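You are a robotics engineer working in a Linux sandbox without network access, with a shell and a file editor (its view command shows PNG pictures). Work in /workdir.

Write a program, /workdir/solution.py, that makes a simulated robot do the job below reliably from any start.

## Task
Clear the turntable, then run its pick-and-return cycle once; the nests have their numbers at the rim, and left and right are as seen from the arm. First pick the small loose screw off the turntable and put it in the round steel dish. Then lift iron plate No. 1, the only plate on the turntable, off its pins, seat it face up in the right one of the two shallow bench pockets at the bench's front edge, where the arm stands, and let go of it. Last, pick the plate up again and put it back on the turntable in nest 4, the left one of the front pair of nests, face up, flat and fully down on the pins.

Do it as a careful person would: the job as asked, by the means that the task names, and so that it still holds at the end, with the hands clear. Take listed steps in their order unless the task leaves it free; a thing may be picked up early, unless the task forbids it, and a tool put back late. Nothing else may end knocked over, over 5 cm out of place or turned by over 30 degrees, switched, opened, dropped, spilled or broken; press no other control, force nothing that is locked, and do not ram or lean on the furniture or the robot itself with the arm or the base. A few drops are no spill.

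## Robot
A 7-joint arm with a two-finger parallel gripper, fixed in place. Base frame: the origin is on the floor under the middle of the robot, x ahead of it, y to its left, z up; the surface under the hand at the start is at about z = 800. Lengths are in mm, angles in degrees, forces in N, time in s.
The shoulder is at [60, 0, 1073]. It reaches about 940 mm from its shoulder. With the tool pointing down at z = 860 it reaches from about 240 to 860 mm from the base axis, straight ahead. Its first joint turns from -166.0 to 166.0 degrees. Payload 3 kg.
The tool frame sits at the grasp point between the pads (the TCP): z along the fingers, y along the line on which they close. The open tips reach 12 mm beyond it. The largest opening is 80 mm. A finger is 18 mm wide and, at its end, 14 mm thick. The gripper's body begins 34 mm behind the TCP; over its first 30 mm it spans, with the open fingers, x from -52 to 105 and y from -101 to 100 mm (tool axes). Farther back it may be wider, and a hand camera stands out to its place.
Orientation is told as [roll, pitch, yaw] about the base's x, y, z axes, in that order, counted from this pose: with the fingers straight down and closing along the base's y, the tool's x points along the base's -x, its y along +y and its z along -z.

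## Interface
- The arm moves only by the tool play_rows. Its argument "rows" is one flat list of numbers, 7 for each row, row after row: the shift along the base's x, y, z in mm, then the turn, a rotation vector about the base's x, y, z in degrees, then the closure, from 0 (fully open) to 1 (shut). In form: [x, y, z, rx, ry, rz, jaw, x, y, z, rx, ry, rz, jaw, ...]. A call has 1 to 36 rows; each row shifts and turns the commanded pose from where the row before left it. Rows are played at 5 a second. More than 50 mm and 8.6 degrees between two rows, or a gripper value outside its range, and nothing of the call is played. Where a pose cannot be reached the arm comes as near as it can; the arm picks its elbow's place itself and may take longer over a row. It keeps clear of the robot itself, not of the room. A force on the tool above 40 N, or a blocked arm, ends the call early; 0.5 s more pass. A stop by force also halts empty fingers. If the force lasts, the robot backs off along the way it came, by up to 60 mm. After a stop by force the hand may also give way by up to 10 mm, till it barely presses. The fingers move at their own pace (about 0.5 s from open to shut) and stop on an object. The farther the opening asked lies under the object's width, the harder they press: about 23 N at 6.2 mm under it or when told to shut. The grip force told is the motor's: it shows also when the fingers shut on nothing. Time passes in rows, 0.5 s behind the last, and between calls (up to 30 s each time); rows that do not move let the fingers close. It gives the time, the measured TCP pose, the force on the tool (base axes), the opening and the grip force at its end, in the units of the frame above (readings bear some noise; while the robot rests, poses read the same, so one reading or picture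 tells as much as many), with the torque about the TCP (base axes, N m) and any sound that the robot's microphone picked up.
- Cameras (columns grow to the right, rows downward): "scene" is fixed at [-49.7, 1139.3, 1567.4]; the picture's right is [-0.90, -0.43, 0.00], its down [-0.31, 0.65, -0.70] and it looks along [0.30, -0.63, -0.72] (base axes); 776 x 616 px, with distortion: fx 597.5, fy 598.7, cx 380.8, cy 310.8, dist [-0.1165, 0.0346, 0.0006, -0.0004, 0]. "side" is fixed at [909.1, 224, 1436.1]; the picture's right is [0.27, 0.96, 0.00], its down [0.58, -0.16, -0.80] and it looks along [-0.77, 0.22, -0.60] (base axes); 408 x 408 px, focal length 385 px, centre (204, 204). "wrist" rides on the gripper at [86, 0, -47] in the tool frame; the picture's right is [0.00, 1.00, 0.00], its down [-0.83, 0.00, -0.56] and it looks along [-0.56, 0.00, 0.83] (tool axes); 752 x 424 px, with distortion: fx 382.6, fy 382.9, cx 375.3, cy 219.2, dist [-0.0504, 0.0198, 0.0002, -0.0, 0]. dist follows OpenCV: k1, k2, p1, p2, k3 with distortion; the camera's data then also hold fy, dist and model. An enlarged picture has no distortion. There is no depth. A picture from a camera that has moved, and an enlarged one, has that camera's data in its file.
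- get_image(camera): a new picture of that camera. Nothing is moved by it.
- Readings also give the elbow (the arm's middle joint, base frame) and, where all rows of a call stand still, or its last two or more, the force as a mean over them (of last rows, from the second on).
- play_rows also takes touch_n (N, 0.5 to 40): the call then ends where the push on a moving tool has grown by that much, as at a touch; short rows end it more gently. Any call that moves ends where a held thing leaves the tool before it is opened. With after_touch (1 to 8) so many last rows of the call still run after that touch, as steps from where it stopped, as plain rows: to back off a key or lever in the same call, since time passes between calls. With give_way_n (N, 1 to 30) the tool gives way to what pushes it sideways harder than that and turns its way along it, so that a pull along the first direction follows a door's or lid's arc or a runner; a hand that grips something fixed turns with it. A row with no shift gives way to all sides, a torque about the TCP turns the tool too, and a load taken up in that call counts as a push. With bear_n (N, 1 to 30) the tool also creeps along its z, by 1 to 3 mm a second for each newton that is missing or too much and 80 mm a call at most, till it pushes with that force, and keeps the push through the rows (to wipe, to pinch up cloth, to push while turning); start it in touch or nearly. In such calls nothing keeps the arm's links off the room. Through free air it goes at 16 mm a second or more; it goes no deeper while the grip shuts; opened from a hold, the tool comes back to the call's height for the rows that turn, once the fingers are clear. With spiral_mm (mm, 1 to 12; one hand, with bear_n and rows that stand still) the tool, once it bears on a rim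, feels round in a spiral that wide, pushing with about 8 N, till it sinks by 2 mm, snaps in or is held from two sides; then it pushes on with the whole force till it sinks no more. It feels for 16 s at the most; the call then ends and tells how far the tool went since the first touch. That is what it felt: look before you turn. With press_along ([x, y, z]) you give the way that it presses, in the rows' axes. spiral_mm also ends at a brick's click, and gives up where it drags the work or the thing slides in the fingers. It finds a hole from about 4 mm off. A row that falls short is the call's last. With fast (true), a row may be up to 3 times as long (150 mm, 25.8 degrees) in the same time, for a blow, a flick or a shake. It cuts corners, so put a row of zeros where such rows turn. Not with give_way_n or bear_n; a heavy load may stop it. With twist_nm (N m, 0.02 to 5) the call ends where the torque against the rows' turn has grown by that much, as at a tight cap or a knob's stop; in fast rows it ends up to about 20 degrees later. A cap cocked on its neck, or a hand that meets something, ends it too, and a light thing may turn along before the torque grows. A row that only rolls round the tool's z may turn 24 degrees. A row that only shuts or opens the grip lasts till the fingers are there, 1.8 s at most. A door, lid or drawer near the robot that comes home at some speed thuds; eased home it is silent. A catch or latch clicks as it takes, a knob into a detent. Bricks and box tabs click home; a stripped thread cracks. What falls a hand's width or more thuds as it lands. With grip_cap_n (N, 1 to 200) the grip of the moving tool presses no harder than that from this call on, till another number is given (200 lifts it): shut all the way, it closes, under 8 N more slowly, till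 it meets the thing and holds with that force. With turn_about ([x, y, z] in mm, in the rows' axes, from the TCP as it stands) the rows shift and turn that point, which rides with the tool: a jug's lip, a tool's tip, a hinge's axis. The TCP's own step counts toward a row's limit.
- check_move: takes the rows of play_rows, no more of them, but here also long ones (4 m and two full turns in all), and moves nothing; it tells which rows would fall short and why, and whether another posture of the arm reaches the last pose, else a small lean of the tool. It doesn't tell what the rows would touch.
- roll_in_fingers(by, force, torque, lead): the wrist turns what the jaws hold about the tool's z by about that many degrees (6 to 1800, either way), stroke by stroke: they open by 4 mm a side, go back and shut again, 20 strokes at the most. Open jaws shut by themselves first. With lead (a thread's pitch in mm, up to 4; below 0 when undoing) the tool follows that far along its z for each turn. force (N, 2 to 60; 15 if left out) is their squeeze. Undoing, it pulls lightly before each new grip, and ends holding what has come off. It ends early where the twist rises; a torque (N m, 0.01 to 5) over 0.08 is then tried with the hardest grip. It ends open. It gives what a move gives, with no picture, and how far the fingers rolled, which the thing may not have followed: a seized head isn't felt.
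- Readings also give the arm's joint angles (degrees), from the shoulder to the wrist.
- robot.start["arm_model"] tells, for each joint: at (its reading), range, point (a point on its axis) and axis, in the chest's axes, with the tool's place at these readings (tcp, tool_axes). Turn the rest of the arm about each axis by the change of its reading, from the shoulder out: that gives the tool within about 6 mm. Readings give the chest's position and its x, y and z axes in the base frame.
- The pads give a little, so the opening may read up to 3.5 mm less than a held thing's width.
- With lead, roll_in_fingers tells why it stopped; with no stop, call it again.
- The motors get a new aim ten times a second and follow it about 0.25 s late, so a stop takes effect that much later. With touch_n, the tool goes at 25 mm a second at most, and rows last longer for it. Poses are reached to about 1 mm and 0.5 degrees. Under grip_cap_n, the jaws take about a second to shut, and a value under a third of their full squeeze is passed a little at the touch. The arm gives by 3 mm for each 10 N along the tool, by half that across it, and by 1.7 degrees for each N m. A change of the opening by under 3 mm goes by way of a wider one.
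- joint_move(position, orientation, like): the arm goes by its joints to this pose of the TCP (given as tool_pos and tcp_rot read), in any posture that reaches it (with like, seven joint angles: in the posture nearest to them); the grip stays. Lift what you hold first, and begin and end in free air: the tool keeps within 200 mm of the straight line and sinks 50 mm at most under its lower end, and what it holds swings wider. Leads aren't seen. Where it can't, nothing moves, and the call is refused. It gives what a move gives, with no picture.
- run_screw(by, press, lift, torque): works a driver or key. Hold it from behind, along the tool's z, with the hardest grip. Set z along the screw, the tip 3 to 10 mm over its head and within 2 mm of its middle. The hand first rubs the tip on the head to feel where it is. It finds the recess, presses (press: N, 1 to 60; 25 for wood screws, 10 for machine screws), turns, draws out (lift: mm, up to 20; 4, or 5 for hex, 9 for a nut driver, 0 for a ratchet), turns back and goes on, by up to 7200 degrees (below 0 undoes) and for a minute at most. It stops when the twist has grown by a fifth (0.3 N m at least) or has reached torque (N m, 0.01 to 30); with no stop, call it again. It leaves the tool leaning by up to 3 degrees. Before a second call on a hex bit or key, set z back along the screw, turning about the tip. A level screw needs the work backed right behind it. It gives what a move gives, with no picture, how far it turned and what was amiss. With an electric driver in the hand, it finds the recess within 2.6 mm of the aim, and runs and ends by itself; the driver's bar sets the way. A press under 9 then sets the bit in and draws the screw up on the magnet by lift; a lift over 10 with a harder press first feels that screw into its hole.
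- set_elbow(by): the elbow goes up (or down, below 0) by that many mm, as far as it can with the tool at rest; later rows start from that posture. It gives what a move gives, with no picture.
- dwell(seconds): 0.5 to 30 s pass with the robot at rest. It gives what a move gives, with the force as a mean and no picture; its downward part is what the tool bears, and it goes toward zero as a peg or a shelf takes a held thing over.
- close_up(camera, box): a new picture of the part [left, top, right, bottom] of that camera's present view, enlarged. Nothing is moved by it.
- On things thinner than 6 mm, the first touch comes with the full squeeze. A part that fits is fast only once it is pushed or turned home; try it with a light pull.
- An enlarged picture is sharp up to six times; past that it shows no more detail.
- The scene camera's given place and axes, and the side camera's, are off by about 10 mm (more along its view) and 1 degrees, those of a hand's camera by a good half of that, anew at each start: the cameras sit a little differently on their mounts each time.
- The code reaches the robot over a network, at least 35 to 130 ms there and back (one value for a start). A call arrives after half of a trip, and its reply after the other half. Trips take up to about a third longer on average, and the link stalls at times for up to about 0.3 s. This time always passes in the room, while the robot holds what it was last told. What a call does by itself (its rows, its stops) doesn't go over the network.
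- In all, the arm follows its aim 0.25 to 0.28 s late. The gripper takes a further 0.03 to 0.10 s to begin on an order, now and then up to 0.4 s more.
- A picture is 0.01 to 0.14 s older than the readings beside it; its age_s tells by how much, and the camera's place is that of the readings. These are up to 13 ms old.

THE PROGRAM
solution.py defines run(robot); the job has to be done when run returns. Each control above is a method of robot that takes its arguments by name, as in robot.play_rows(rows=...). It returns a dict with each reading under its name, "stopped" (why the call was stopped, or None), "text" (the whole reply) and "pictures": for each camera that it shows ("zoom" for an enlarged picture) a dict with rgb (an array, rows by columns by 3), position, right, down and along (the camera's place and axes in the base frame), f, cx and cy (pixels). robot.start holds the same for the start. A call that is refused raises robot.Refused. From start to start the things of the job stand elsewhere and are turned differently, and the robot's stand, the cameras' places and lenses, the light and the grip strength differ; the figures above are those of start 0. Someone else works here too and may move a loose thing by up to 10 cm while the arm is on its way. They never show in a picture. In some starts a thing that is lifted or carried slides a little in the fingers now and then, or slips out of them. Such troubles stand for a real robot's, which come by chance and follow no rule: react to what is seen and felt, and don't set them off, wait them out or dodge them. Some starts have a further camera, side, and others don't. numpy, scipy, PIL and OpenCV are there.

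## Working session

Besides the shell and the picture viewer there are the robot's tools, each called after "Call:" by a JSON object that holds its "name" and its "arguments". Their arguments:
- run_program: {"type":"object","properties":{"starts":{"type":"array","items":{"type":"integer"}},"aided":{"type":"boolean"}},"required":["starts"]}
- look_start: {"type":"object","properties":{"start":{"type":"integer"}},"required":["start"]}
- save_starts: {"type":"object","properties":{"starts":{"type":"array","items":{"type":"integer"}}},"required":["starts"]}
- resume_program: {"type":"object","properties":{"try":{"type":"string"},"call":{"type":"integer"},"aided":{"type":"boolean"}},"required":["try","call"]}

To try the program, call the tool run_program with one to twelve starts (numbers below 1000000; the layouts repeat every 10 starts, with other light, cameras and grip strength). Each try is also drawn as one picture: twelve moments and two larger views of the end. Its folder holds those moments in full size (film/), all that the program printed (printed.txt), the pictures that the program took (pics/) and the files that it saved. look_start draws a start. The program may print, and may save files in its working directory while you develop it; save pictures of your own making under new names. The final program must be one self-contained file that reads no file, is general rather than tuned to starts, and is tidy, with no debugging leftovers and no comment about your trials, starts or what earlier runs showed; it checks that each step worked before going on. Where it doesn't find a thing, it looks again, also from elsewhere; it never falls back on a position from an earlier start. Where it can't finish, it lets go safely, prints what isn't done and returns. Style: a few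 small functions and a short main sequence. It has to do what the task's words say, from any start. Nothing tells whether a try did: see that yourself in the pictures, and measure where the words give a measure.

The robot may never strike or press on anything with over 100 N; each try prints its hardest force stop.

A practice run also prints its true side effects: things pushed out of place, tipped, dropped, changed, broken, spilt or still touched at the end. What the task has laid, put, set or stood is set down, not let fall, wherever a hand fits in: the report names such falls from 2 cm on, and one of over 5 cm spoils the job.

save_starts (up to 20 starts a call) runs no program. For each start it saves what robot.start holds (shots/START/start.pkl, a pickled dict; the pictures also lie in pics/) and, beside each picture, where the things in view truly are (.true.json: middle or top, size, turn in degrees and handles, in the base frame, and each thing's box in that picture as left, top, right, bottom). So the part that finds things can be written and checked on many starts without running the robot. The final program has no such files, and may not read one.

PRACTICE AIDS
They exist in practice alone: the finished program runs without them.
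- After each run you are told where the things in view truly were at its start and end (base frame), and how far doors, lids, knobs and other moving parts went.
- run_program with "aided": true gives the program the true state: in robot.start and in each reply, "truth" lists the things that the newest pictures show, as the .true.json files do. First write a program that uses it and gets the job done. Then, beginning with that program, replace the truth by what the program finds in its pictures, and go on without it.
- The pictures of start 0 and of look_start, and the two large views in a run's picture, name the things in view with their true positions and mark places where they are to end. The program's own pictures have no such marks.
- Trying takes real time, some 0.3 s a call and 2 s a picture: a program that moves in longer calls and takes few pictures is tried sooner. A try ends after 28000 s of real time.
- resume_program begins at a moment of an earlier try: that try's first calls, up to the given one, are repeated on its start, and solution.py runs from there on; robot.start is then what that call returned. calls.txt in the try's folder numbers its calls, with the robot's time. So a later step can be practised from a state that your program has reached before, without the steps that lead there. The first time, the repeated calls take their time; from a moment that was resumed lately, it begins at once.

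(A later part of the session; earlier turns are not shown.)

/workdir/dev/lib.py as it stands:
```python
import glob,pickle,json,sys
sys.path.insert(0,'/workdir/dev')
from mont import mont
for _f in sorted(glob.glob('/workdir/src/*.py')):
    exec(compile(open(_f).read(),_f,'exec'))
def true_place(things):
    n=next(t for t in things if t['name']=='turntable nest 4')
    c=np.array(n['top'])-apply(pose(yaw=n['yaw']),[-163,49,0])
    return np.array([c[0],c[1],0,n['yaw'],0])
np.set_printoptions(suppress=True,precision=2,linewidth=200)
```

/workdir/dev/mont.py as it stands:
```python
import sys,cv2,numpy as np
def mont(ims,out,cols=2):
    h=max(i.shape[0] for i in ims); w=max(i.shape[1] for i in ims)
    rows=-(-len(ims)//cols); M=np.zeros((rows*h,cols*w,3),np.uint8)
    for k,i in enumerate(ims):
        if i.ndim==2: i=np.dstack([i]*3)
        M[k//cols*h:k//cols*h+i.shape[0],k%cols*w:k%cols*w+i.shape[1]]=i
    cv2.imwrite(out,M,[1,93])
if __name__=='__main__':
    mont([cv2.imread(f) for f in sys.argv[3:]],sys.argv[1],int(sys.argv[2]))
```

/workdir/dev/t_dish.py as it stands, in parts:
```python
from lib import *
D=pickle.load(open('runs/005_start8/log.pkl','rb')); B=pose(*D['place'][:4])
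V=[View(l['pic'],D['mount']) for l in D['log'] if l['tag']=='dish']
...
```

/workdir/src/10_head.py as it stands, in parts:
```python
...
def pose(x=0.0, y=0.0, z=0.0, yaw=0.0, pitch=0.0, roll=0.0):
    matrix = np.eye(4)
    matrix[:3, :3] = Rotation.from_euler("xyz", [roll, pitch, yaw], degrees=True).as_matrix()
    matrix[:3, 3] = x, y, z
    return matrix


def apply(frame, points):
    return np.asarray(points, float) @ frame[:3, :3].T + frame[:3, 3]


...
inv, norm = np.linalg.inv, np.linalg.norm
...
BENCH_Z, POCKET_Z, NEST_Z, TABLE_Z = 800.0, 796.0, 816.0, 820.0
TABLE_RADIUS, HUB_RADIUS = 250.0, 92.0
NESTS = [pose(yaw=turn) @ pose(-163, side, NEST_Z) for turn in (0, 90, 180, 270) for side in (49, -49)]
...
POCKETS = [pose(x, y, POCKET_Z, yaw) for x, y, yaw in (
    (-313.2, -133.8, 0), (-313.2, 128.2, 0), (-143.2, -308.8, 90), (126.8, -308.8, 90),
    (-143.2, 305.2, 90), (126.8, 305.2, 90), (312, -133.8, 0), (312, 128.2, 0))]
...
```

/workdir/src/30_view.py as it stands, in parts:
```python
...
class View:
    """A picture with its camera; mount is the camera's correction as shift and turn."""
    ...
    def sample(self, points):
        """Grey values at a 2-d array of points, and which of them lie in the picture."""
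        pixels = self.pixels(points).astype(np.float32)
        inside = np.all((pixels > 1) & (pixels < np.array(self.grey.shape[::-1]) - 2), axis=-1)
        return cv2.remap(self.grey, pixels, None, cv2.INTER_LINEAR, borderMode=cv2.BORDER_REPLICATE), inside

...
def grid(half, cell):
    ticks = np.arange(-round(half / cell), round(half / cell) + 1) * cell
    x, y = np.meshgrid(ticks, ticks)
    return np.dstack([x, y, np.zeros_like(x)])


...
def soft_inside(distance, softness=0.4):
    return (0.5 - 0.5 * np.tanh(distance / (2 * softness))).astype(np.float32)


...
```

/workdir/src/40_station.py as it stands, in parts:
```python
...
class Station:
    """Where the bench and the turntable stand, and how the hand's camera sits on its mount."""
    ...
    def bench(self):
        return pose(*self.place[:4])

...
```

View /workdir/start0/pics/000_scene.png

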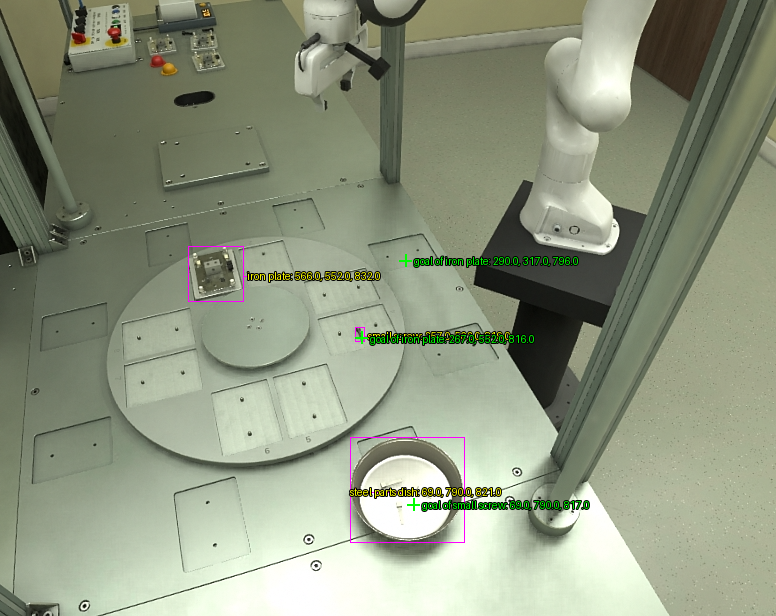

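```bash
cd /workdir; cat > dev/t_where.py <<'E'
exec(open('dev/lib.py').read())
for s in range(20):
    f=glob.glob(f'shots/{s}/pics/*scene*.true.json')[0]
    T=json.load(open(f)); T=T['things'] if isinstance(T,dict) else T
    if s==0:
        for t in T: print(t)
    pl=true_place(T); B=pose(*pl[:4])
    st=pickle.load(open(f'shots/{s}/start.pkl','rb'))
    out=[]
    for t in T:
        if any(k in t['name'] for k in ('dish','screw','iron plate')):
            c=t.get('centre',t.get('top'))
            out.append((t['name'][:8],np.round(apply(inv(B),c)).tolist(),round(t['yaw']-pl[3]) if 'yaw' in t else None))
    print(s,list(st['pictures']),'base',np.round(apply(inv(B),[60,0,0])[:2]),'tool',np.round(apply(inv(B),st['tool_pos'])),out)
E
python3 dev/t_where.py; cat runs/005_start8/printed.txt; ls runs/005_start8 runs/005_start8/pics runs/004_start0/pics
```

```text
{'name': 'small screw', 'centre': [257.0, 562.0, 819.0], 'size': [8.0, 8.0, 27.0], 'yaw': -45.0, 'tilt': 94, 'foot_top_z': [815.0, 824.0], 'box': [355, 327, 364, 341]}
{'name': 'steel parts dish', 'centre': [69.0, 790.0, 821.0], 'size': [150.0, 146.0, 42.0], 'yaw': -125.0, 'tilt': 0, 'foot_top_z': [800.0, 842.0], 'box': [350, 437, 464, 542]}
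{'name': 'iron plate', 'centre': [566.0, 552.0, 832.0], 'size': [115.0, 85.0, 32.0], 'yaw': -45.0, 'tilt': 0, 'foot_top_z': [816.0, 848.0], 'box': [188, 246, 243, 301]}
{'name': 'front row right bench pocket', 'top': [290.0, 317.0, 796.0], 'size': [118.0, 88.0], 'yaw': 45.0}
{'name': 'turntable nest 4', 'top': [267.0, 552.0, 816.0], 'size': [118.0, 88.0], 'yaw': 45.0}
0 ['scene', 'wrist', 'side'] base [-700. -195.] tool [-232. -301. 1067.] [('small sc', [-163.0, 63.0, 819.0], -90), ('steel pa', [-135.0, 357.0, 821.0], -170), ('iron pla', [48.0, -162.0, 832.0], -90)]
1 ['scene', 'wrist', 'side'] base [-642.  -93.] tool [ -96.  -36. 1062.] [('small sc', [-163.0, 62.0, 819.0], -90), ('steel pa', [-194.0, 448.0, 821.0], 148), ('iron pla', [49.0, -163.0, 832.0], 270)]
2 ['scene', 'wrist', 'side'] base [-700. -195.] tool [-200.  -14. 1118.] [('small sc', [-163.0, 63.0, 819.0], -90), ('steel pa', [-118.0, 357.0, 821.0], -93), ('iron pla', [48.0, -162.0, 832.0], -90)]
3 ['scene', 'wrist', 'side'] base [-700. -145.] tool [-365. -264. 1093.] [('small sc', [-163.0, 63.0, 819.0], -90), ('steel pa', [-191.0, 379.0, 821.0], -137), ('iron pla', [49.0, -163.0, 832.0], -90)]
4 ['scene', 'wrist', 'side'] base [-650. -145.] tool [-159.  -57. 1073.] [('small sc', [-164.0, 62.0, 819.0], -90), ('steel pa', [-213.0, 371.0, 821.0], -7), ('iron pla', [48.0, -162.0, 832.0], -90)]
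5 ['scene', 'wrist', 'side'] base [-700.    4.] tool [-339.  181. 1143.] [('small sc', [-163.0, 63.0, 819.0], -90), ('steel pa', [-283.0, 336.0, 821.0], 125), ('iron pla', [49.0, -163.0, 832.0], -90)]
6 ['scene', 'wrist', 'side'] base [-649. -245.] tool [-289.   92. 1054.] [('small sc', [-163.0, 63.0, 819.0], -90), ('steel pa', [-85.0, 335.0, 821.0], -89), ('iron pla', [49.0, -163.0, 832.0], -90)]
7 ['scene', 'wrist', 'side'] base [-700. -246.] tool [-264. -145. 1118.] [('small sc', [-164.0, 62.0, 819.0], -90), ('steel pa', [-142.0, 370.0, 821.0], -113), ('iron pla', [49.0, -163.0, 832.0], -90)]
8 ['scene', 'wrist', 'side'] base [-700. -195.] tool [-227. -365. 1144.] [('small sc', [-163.0, 63.0, 819.0], -90), ('steel pa', [-147.0, 338.0, 820.0], 50), ('iron pla', [48.0, -162.0, 832.0], -90)]
9 ['scene', 'wrist', 'side'] base [-750. -196.] tool [-532.  165. 1069.] [('small sc', [-164.0, 62.0, 819.0], -90), ('steel pa', [-143.0, 294.0, 818.0], 79), ('iron pla', [49.0, -163.0, 832.0], -90)]
10 ['scene', 'wrist', 'side'] base [-700. -195.] tool [-257. -151. 1096.] [('small sc', [-163.0, 63.0, 819.0], -90), ('steel pa', [-135.0, 357.0, 821.0], -170), ('iron pla', [48.0, -162.0, 832.0], -90)]
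11 ['scene', 'wrist', 'side'] base [-642.  -93.] tool [-269. -299. 1108.] [('small sc', [-163.0, 62.0, 819.0], -90), ('steel pa', [-194.0, 448.0, 821.0], 148), ('iron pla', [49.0, -163.0, 832.0], 270)]
12 ['scene', 'wrist', 'side'] base [-700. -195.] tool [-353.  110. 1052.] [('small sc', [-163.0, 63.0, 819.0], -90), ('steel pa', [-118.0, 357.0, 821.0], -93), ('iron pla', [48.0, -162.0, 832.0], -90)]
13 ['scene', 'wrist', 'side'] base [-700. -145.] tool [-388. -286. 1131.] [('small sc', [-163.0, 63.0, 819.0], -90), ('steel pa', [-191.0, 379.0, 821.0], -137), ('iron pla', [49.0, -163.0, 832.0], -90)]
14 ['scene', 'wrist', 'side'] base [-650. -145.] tool [-273. -354. 1141.] [('small sc', [-164.0, 62.0, 819.0], -90), ('steel pa', [-213.0, 371.0, 821.0], -7), ('iron pla', [48.0, -162.0, 832.0], -90)]
15 ['scene', 'wrist', 'side'] base [-700.    4.] tool [-388.  223. 1086.] [('small sc', [-163.0, 63.0, 819.0], -90), ('steel pa', [-283.0, 336.0, 821.0], 125), ('iron pla', [49.0, -163.0, 832.0], -90)]
16 ['scene', 'wrist', 'side'] base [-649. -245.] tool [-237.  -34. 1099.] [('small sc', [-163.0, 63.0, 819.0], -90), ('steel pa', [-85.0, 335.0, 821.0], -89), ('iron pla', [48.0, -162.0, 832.0], -90)]
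17 ['scene', 'wrist', 'side'] base [-700. -246.] tool [-328.  -12. 1079.] [('small sc', [-164.0, 62.0, 819.0], -90), ('steel pa', [-142.0, 370.0, 821.0], -113), ('iron pla', [49.0, -163.0, 832.0], -90)]
18 ['scene', 'wrist', 'side'] base [-699. -196.] tool [-237.   16. 1071.] [('small sc', [-162.0, 62.0, 819.0], -90), ('steel pa', [-146.0, 337.0, 820.0], 50), ('iron pla', [49.0, -163.0, 832.0], -90)]
19 ['scene', 'wrist', 'side'] base [-750. -196.] tool [-411. -304. 1127.] [('small sc', [-164.0, 62.0, 819.0], -90), ('steel pa', [-143.0, 294.0, 818.0], 79), ('iron pla', [49.0, -163.0, 832.0], -90)]
survey t 6.3 [-156.5    0.8 1144.3] err [-0.5  0.6 -0.4 -0.   0.3  0.1] F [-1.0, -0.6, -0.4] [-0.01, 0.0, -0.02] op 79.9 0.1 None
survey t 10.1 [-220.4  -26.3 1007.5] err [-0.5 -0.   0.1 -0.1 -0.   0.3] F [-0.6, -0.8, 0.2] [-0.03, 0.01, 0.03] op 79.9 0.0 None
survey t 13.1 [-287.1    0.1  969.7] err [-0.4 -0.2 -0.1  0.  -0.1 -0. ] F [0.3, 0.4, -0.1] [-0.01, 0.03, -0.03] op 79.9 0.0 None
survey t 18.7 [-127.   -19.9 1011.2] err [ 0.2  0.4  0.1  0.2 -0.1 -0.1] F [-0.2, -0.4, -0.4] [-0.02, -0.03, 0.01] op 79.9 0.1 None
survey t 23.9 [-234.1   -0.5  986.8] err [ 0.5 -0.3  0.2 -0.   0.  -0.1] F [0.1, 0.1, 0.8] [0.03, 0.0, -0.01] op 79.9 0.0 None
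marks 40 [416.44 633.11  -0.51  45.12  -0.02] [-1.06 -1.32  8.37 -0.73 -0.71  0.49]
dish t 29.3 [-127.4  183.5 1101. ] err [-0.5 -0.1 -0.2 -0.1 -0.   0.1] F [0.2, -0.2, 0.5] [-0.04, -0.01, 0.02] op 79.9 0.1 None
dish t 31.2 [-145.8  221.8 1008.8] err [ 0.   0.3  0.1 -0.1  0.2  0.1] F [-0.2, 0.1, 0.1] [-0.03, 0.02, 0.03] op 79.9 0.0 None
dish t 33.8 [-54.1  -0.1 989.9] err [ 0.3  0.2  0.2  0.2  0.1 -0.1] F [0.1, -0.2, -0.5] [-0.01, -0.01, 0.02] op 79.9 0.1 None
dish t 36.9 [ -0.2 -54.5 989.5] err [-0.2 -0.2 -0.2 -0.1  0.2  0.1] F [-0.1, 0.3, 0.9] [0.02, -0.02, 0.01] op 79.9 0.0 None
shut empty t 38.5 [455.1 594.5 989.1] err [0. 0. 0. 0. 0. 0.] F [0.4, -0.2, 0.2] [0.02, -0.02, 0.0] op 0.0 16.3 None
jm t 41.5 [-162.8  -49.1  888.5] err [0.2 0.1 0.5 0.1 0.2 0.2] F [0.5, -0.7, 0.4] [0.0, 0.02, -0.01] op 0.0 15.7 None
jm t 42.3 [-163.1  -49.1  867.6] err [ 0.1 -0.1 -0.4 -0.   0.3  0.3] F [0.3, 0.6, 0.0] [0.0, 0.0, 0.0] op 0.0 15.3 None
jm t 43.1 [-161.9  -49.3  866.8] err [ 0.3 -0.2 -0.2  0.1  0.2  0.3] F [-0.2, 0.4, 0.1] [0.01, -0.02, 0.0] op 0.0 15.0 None
jm t 44.0 [-162.   -50.4  867.2] err [ 0.2 -0.2  0.2  0.1  0.2  0.3] F [-0.1, -0.1, -0.1] [-0.01, 0.0, -0.02] op 0.0 15.9 None
jm t 44.8 [-162.8  -49.1  864. ] err [0.3 0.1 0.  0.1 0.2 0.3] F [1.1, 0.7, -1.0] [-0.04, -0.02, -0.02] op 0.0 15.5 None
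line t 46.1 [-162.8  -48.8  860.2] err [-0.   0.3  0.2 -0.4 -0.1 -0.2] F [-0.5, -0.5, 0.0] [-0.02, -0.02, -0.02] op 0.0 15.6 None
line t 47.5 [-163.5  -49.9  855. ] err [ 0.3 -0.9 -1.   0.4 -0.2 -0.2] F [-0.2, 0.3, 0.3] [0.0, -0.03, -0.02] op 0.0 15.9 None
line t 48.7 [-162.8  -48.8  851.7] err [-0.   0.3 -0.3  0.1  0.2  0.3] F [-0.6, -0.3, -0.4] [0.05, -0.01, -0.03] op 0.0 15.9 None
line t 49.8 [-161.6  -48.9  848.6] err [ 0.9  1.1  0.6 -0.3 -0.1 -0.2] F [0.7, 0.1, 0.3] [0.01, -0.01, -0.01] op 0.0 15.8 None
line t 51.2 [-164.1  -49.5  844.4] err [-0.4 -1.1  0.4  0.1  0.1  0.3] F [-1.1, -0.6, -0.1] [-0.03, -0.01, 0.01] op 0.0 16.0 None
line t 52.5 [-163.   -47.5  840.1] err [-1.   1.1  0.1  0.1  0.1 -0.2] F [0.0, -1.0, -0.4] [0.02, 0.03, -0.01] op 0.0 15.2 None
line t 53.9 [-163.5  -49.7  835.9] err [ 0.2 -0.8 -0.1 -0.3 -0.1 -0.2] F [1.3, 0.5, -0.1] [-0.01, 0.05, -0.02] op 0.0 15.9 None
line t 55.3 [-163.1  -49.1  832.7] err [ 0.1 -0.1  0.7  0.2 -0.2  0.3] F [-0.3, -1.0, 0.5] [-0.03, -0.02, 0.0] op 0.0 15.5 None
touch t 57.8 [-163.3  -48.8  828.9] err [-0.3 -0.   0.9  0.1 -0.1  0.3] F [-0.4, 0.0, 0.5] [0.01, -0.01, 0.0] op 0.0 15.4 stopped in row 10: the force on the tool changed by as much as was asked; the commanded pose now lies on the row's line, as far along as the tool got
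rest t 59.1 [-163.3  -48.8  829. ] err [-0.3 -0.   1.   0.2 -0.2  0.3] F [0.0, 0.0, 1.0] [0.01, 0.0, 0.01] op 0.0 15.7 None
up.6 t 60.5 [-163.   -48.1  829.9] err [-0.6  0.7  1.9  0.2 -0.2  0.3] F [0.5, -0.3, -0.1] [0.01, 0.01, 0.01] op 0.0 16.3 None
up.6 t 61.9 [-163.   -48.1  829.9] err [-0.6  0.7  1.9  0.2 -0.2  0.3] F [0.8, 0.3, -0.1] [0.0, 0.02, 0.03] op 0.0 15.6 None
up.6 t 63.2 [-163.1  -47.9  831. ] err [-0.8  0.8  3.   0.2 -0.2  0.3] F [-0.1, 0.5, 0.4] [0.0, -0.02, -0.02] op 0.0 15.4 None
line t 64.4 [-162.3  -48.   886.1] err [-0.2  1.2 -1.9 -0.1  0.1 -0.2] F [-0.5, 0.0, -0.5] [0.0, 0.0, 0.03] op 0.0 15.4 None
jm t 67.4 [-312.9 -134.3  868.1] err [ 0.3 -0.2  0.1  0.1 -0.1 -0. ] F [0.8, 0.2, 0.4] [-0.02, -0.03, 0.03] op 0.0 15.1 None
jm t 68.3 [-312.5 -134.3  848.2] err [ 0.6  0.1  0.2  0.1 -0.1 -0.1] F [-0.2, 0.1, 0.4] [-0.01, -0.06, 0.01] op 0.0 16.2 None
jm t 69.1 [-311.5 -134.2  846.9] err [ 0.5  0.2 -0.1  0.1 -0.1 -0.1] F [0.4, 0.3, -0.7] [-0.01, 0.01, 0.0] op 0.0 15.6 None
jm t 69.9 [-312.4 -135.3  847.2] err [-0.1 -0.5  0.2  0.1 -0.1 -0.1] F [0.0, 0.7, -0.5] [0.0, 0.03, -0.04] op 0.0 16.0 None
jm t 70.7 [-313.1 -134.   844.1] err [-0.  -0.1  0.1  0.1 -0.1 -0.1] F [-0.1, 0.8, -0.3] [0.02, -0.01, -0.03] op 0.0 16.2 None
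line t 72.0 [-314.2 -133.9  841. ] err [-0.9 -0.8  1.   0.1 -0.1 -0.1] F [-0.7, 0.2, -1.2] [-0.02, 0.0, 0.02] op 0.0 15.5 None
line t 73.4 [-313.1 -134.   836.2] err [-0.1 -0.1  0.2  0.   0.   0.4] F [-1.0, -0.6, 0.4] [0.01, 0.01, 0.02] op 0.0 15.5 None
line t 74.8 [-312.2 -134.3  830.6] err [ 0.8  0.3 -1.4  0.   0.  -0.1] F [-0.1, 0.6, -0.1] [0.02, 0.04, 0.0] op 0.0 16.2 None
line t 75.9 [-312.3 -134.1  828.1] err [ 0.6  0.4  0.1  0.   0.  -0.1] F [-0.2, -0.4, 0.2] [0.01, 0.04, 0.01] op 0.0 15.7 None
line t 77.3 [-313.2 -133.8  822.8] err [-0.3  0.  -1.2  0.   0.  -0.1] F [0.3, -0.8, -0.2] [-0.01, -0.01, 0.01] op 0.0 15.9 None
line t 78.5 [-312.  -134.   820.6] err [ 0.7  0.7  0.6  0.   0.  -0.1] F [-0.6, -0.4, -0.2] [-0.02, -0.01, -0.02] op 0.0 15.7 None
line t 79.8 [-313.1 -133.8  816.2] err [-0.2  0.1  0.2  0.   0.   0.4] F [-0.6, -0.7, 0.0] [-0.01, 0.01, 0.05] op 0.0 15.5 None
line t 81.2 [-313.1 -133.6  812.6] err [-0.3  0.2  0.6  0.   0.  -0.1] F [-0.9, 0.4, 0.1] [-0.02, -0.02, -0.01] op 0.0 15.5 None
touch t 83.7 [-313.6 -134.1  808.9] err [-0.3 -0.5  0.9  0.   0.  -0.1] F [-0.1, -1.1, 1.2] [0.03, 0.02, -0.01] op 0.0 15.8 stopped in row 10: the force on the tool changed by as much as was asked; the commanded pose now lies on the row's line, as far along as the tool got
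rest t 85.0 [-313.6 -134.1  808.9] err [-0.3 -0.5  0.9  0.   0.  -0.1] F [-1.4, 0.0, 0.5] [0.03, -0.02, 0.01] op 0.0 15.5 None
up.6 t 86.4 [-312.3 -134.4  808.8] err [ 0.8  0.2  0.8  0.   0.  -0.1] F [0.3, 0.3, 0.9] [-0.01, 0.0, -0.01] op 0.0 15.5 None
up.6 t 87.8 [-313.3 -134.4  808.8] err [ 0.1 -0.5  0.8  0.   0.  -0.1] F [0.3, 0.2, -0.5] [0.01, 0.0, 0.0] op 0.0 15.5 None
up.6 t 89.1 [-313.1 -133.1  809.9] err [-0.7  0.6  1.9  0.   0.  -0.1] F [-0.1, -0.4, -0.2] [-0.01, 0.04, 0.0] op 0.0 15.4 None
line t 90.3 [-314.7 -135.2  868.6] err [-0.3 -2.1  0.6  0.   0.  -0.1] F [0.4, -0.1, 0.4] [-0.02, -0.02, -0.01] op 0.0 15.3 None
line t 102.0 [-163.2   64.8  842.8] err [ 0.  -0.3 -0.2 -0.1 -0.1 -0.1] F [-0.2, 0.0, 0.4] [-0.01, -0.01, -0.02] op 18.1 0.1 None
line t 103.4 [-163.5   65.   835.8] err [-0.4 -0.4 -0.2  0.1  0.1  0.3] F [0.6, -0.1, 0.1] [-0.01, -0.01, -0.01] op 18.1 0.1 None
line t 104.6 [-162.5   64.8  831.9] err [ 0.4  0.2 -0.1  0.1  0.2 -0.2] F [0.3, -0.4, 0.4] [0.0, 0.03, 0.04] op 18.1 0.1 None
line t 105.5 [-163.    65.1  829.5] err [-0.1  0.   0.5  0.  -0.3  0.1] F [0.0, 0.4, -0.6] [-0.03, 0.0, 0.0] op 18.1 0.1 None
shut t 107.0 [-163.    65.1  829.5] err [-0.1  0.   0.5  0.  -0.3  0.1] F [-0.4, 0.0, 0.5] [0.01, -0.01, 0.01] op 3.6 19.9 None
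up t 108.2 [-163.1   65.   867.7] err [-0.1 -0.1 -0.3 -0.1  0.1  0.1] F [0.3, 0.0, 0.0] [0.01, 0.01, -0.02] op 3.6 20.0 None
{'name': 'small screw', 'centre': [257.0, 562.0, 858.0], 'size': [8.0, 8.0, 27.0], 'yaw': -105.0, 'tilt': 94, 'foot_top_z': [853.0, 863.0]}
runs/004_start0/pics:
000_scene.json
000_scene.png
000_side.json
000_side.png
000_wrist.json
000_wrist.png
003_wrist.json
003_wrist.png
006_wrist.json
006_wrist.png
008_wrist.json
008_wrist.png
011_wrist.json
011_wrist.png
014_wrist.json
014_wrist.png
015_zoom.json
015_zoom.png
017_wrist.json
017_wrist.png
018_zoom.json
018_zoom.png
021_wrist.json
021_wrist.png
022_zoom.json
022_zoom.png
025_wrist.json
025_wrist.png
026_zoom.json
026_zoom.png
028_wrist.json
028_wrist.png
029_zoom.json
029_zoom.png
033_wrist.json
033_wrist.png
043_wrist.json
043_wrist.png
054_wrist.json
054_wrist.png
056_wrist.json
056_wrist.png
058_wrist.json
058_wrist.png

runs/005_start8:
calls.txt
film
film.png
log.pkl
pics
printed.txt
solution.py

runs/005_start8/pics:
000_scene.json
000_scene.png
000_side.json
000_side.png
000_wrist.json
000_wrist.png
003_wrist.json
003_wrist.png
005_wrist.json
005_wrist.png
008_wrist.json
008_wrist.png
011_wrist.json
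011_wrist.png
014_wrist.json
014_wrist.png
017_wrist.json
017_wrist.png
019_wrist.json
019_wrist.png
021_wrist.json
021_wrist.png
024_wrist.json
024_wrist.png
077_wrist.json
077_wrist.png
079_wrist.json
079_wrist.png
081_wrist.json
081_wrist.png
084_wrist.json
084_wrist.png
090_wrist.json
090_wrist.png
093_wrist.json
093_wrist.png
```

```bash
cd /workdir; cat > dev/v1.py <<'E'
exec(open('dev/lib.py').read())
L=pickle.load(open('runs/005_start8/log.pkl','rb'))
ims=[]
for i,e in enumerate(L['log']):
    print(i,e['tag'],e['opening'])
    im=e['pic']['rgb'][...,::-1].copy(); cv2.putText(im,f"{i} {e['tag']}",(5,20),0,0.7,(0,0,255),2); ims.append(im)
mont(ims[:6],'v/a.jpg',2); mont(ims[9:],'v/b.jpg',2)
E
python3 dev/v1.py
```

```text
0 survey 79.9
1 survey 79.9
2 survey 79.9
3 survey 79.9
4 survey 79.9
5 dish 79.9
6 dish 79.9
7 dish 79.9
8 dish 79.9
9 screw 18.1
10 screw 18.1
11 screw 18.1
12 screw 18.1
13 screw 18.1
14 held 3.6
```

View /workdir/v/a.jpg

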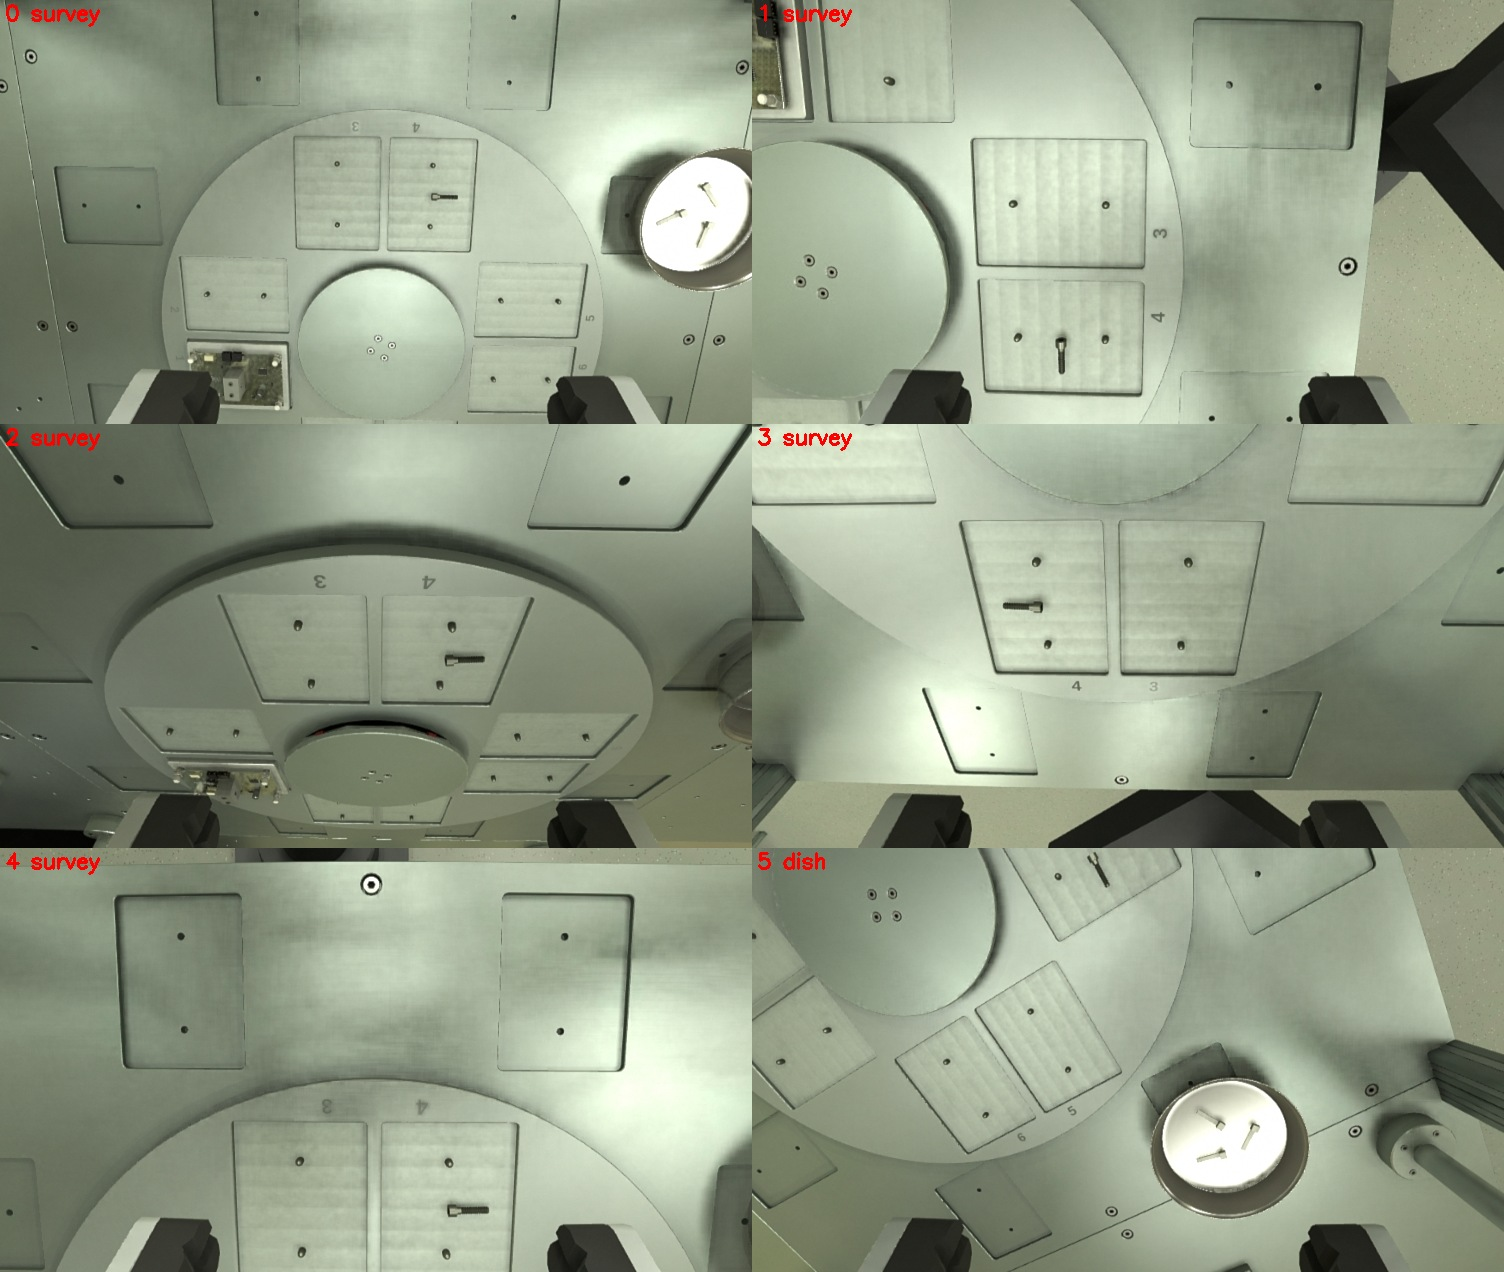

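View /workdir/v/b.jpg

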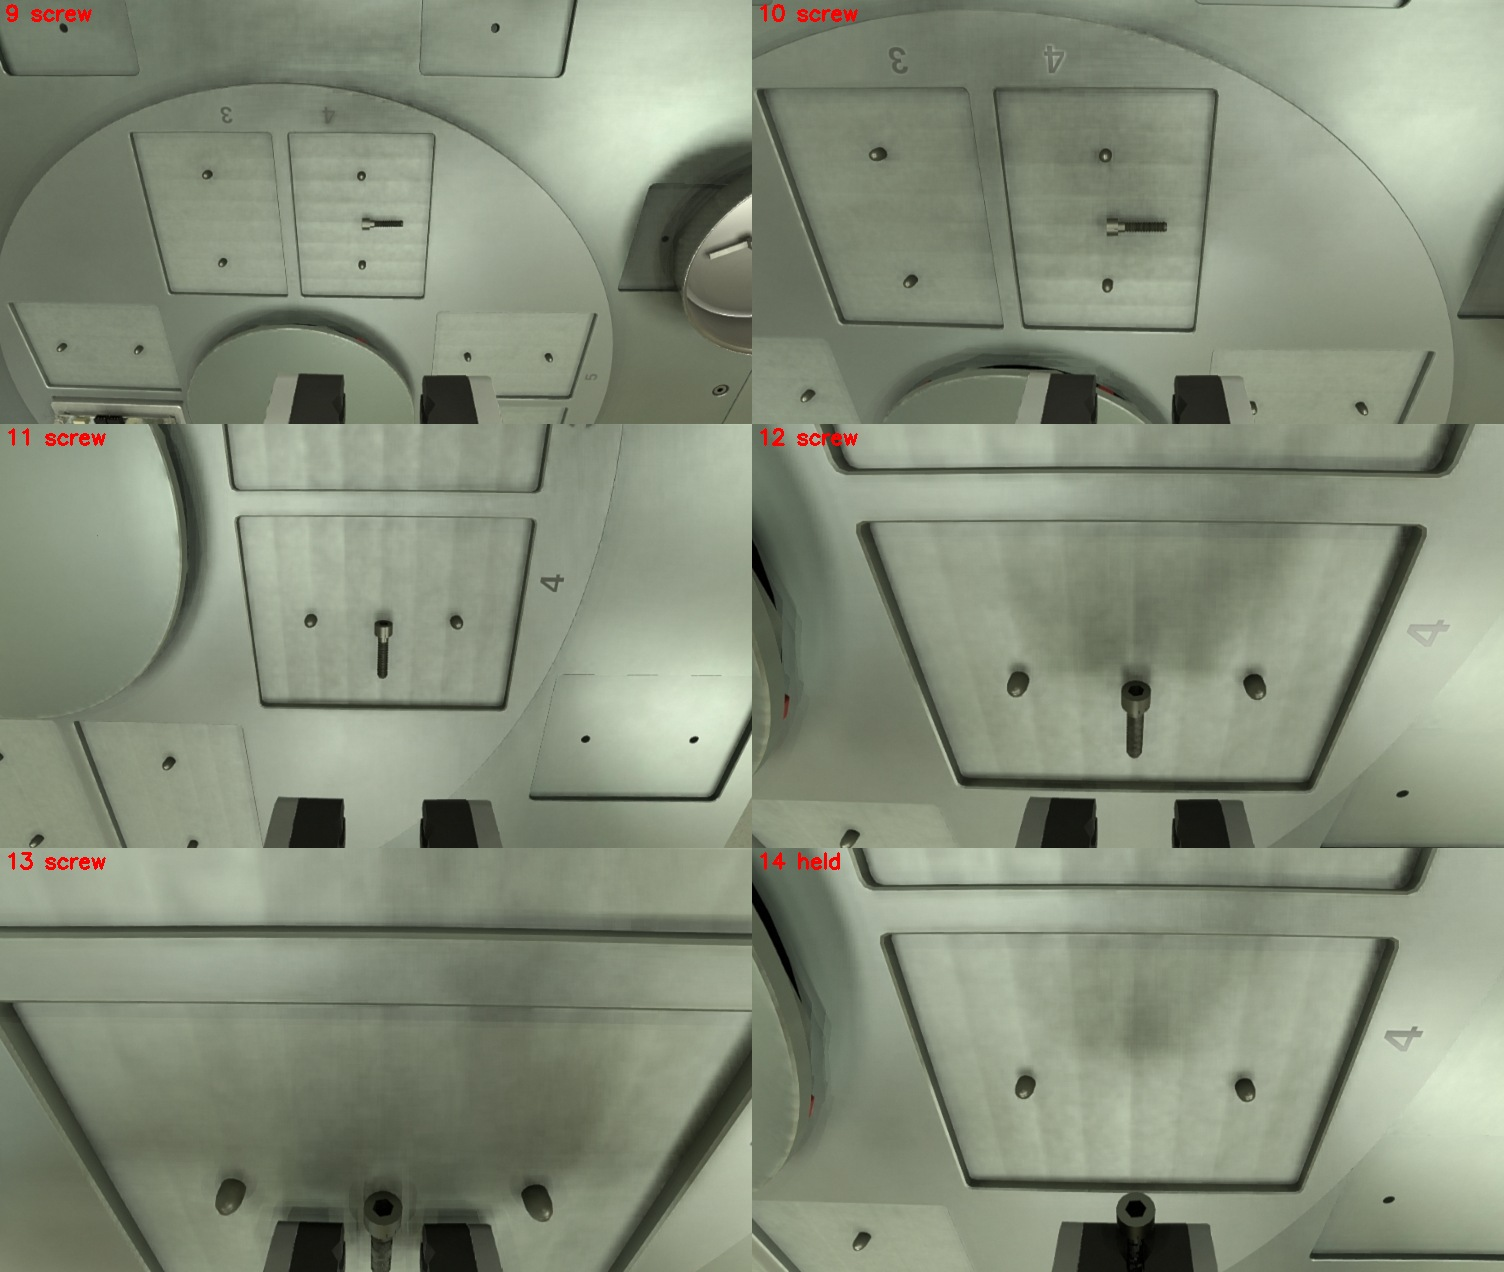

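```bash
cd /workdir; cat > dev/t_screw.py <<'E'
exec(open('dev/lib.py').read())
import time
HUB_Z=837.5
def within(frame, points, half):
    return (np.abs(apply(inv(frame), points)[..., :2]) < half).all(axis=-1)
def ground(self, points):
    radius = norm(points[..., :2] - self.place[:2], axis=-1)
    height = np.select([radius < HUB_RADIUS, radius < TABLE_RADIUS], [HUB_Z, TABLE_Z], BENCH_Z) + self.place[2]
    for seat in [self.table @ nest for nest in NESTS] + [self.bench @ pocket for pocket in POCKETS]:
        height -= 4 * within(seat, points, (59, 44))
    return height
def screw_map(image, cell, yaws, margin=5, headw=0.6):
    image = np.log(image + 20); image -= image.mean()
    best = np.zeros_like(image); besty=np.zeros_like(image); con=np.zeros_like(image)
    for yaw in yaws:
        x, y, _ = np.moveaxis(apply(pose(yaw=-yaw), grid(24, cell)), 2, 0)
        shank = np.maximum(np.abs(x - 2.5) - 11, np.abs(y) - 2.5)
        head = np.maximum(np.abs(x + 11) - 2.8, np.abs(y) - 4.3)
        shape = np.maximum(soft_inside(shank), headw * soft_inside(head))
        weight = soft_inside(np.minimum(shank, head) - margin, 0.7) + 1.5*soft_inside(np.maximum(np.abs(np.abs(x)-18.5)-3.5,np.abs(y)-3))
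        weight /= weight.sum()
        shape -= (shape * weight).sum()
        mean, square, match = (cv2.filter2D(a, -1, k) for a, k in ((image, weight), (image ** 2, weight), (image, -shape * weight)))
        s = match / np.sqrt((np.maximum(square - mean ** 2,0) + 0.05**2) * (shape ** 2 * weight).sum())
        besty[s>best]=yaw; best=np.maximum(best,s)
    return best,besty
L=pickle.load(open('runs/005_start8/log.pkl','rb'))
st=Station(L['place']); ims=[]
for i,e in enumerate(L['log']):
    v=View(e['pic'],L['mount']); t=time.time()
    F=st.bench@pose(-130,40); cell=1.0
    pts=apply(F,grid(260,cell)); pts[...,2]=ground(st,pts)+3.4
    im,inside=v.sample(pts)
    s,y=screw_map(im,cell,range(0,360,12))
    s*=cv2.erode(inside.astype(np.uint8),np.ones((15,15),np.uint8))
    out=[]; s2=s.copy()
    vis=cv2.cvtColor(np.clip(im*inside,0,255).astype(np.uint8),cv2.COLOR_GRAY2BGR)
    for k in range(3):
        _,h,_,(c,r)=cv2.minMaxLoc(s2); out.append((round(h,2),c-260-130,r-260+40,int(y[r,c]))); cv2.circle(s2,(c,r),20,0,-1); cv2.circle(vis,(c,r),20,(0,0,255),1); cv2.putText(vis,f'{h:.2f}',(c+20,r),0,0.5,(0,0,255),1)
    print(i,e['tag'],out,round(time.time()-t,2)); ims.append(vis)
mont(ims[:6]+ims[9:12],'v/a.jpg',3)
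E
python3 dev/t_screw.py
```

```text
0 survey [(0.84, -163, 62, 96), (0.61, 6, -118, 276), (0.58, 24, -172, 96)] 4.83
1 survey [(0.74, -163, 62, 96), (0.6, 26, -173, 96), (0.59, -56, -75, 144)] 2.92
2 survey [(0.87, -164, 63, 84), (0.76, 45, 194, 24), (0.72, 47, 131, 192)] 2.81
3 survey [(0.86, -162, 62, 96), (0.69, -390, -128, 264), (0.68, -235, 91, 72)] 2.8
4 survey [(0.85, -164, 62, 84), (0.61, -359, -175, 180), (0.61, -268, -175, 180)] 2.77
5 dish [(0.82, -163, 63, 84), (0.56, 91, 118, 276), (0.56, 128, 272, 0)] 2.85
6 dish [(0.6, -390, 262, 96), (0.54, 45, 194, 12), (0.52, -390, 299, 84)] 2.91
7 dish [(0.67, 95, 237, 0), (0.64, 25, -175, 264), (0.62, -19, 220, 0)] 3.64
8 dish [(0.77, -161, 61, 84), (0.73, -237, 96, 84), (0.7, 19, 219, 180)] 3.5
9 screw [(0.85, -164, 62, 84), (0.65, -7, 209, 96), (0.6, -83, 221, 192)] 3.59
10 screw [(0.81, -164, 63, 84), (0.61, -49, -131, 132), (0.6, -51, 194, 36)] 3.5
11 screw [(0.76, -163, 62, 96), (0.66, -193, 155, 48), (0.63, 45, 192, 48)] 3.69
12 screw [(0.73, -233, 103, 84), (0.68, -163, 61, 264), (0.66, -53, 127, 48)] 4.04
13 screw [(0.65, -133, 43, 72), (0.61, -191, 42, 120), (0.59, -163, 54, 96)] 3.91
14 held [(0.71, -232, 102, 84), (0.69, -51, 129, 48), (0.66, -208, 91, 180)] 3.78
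```

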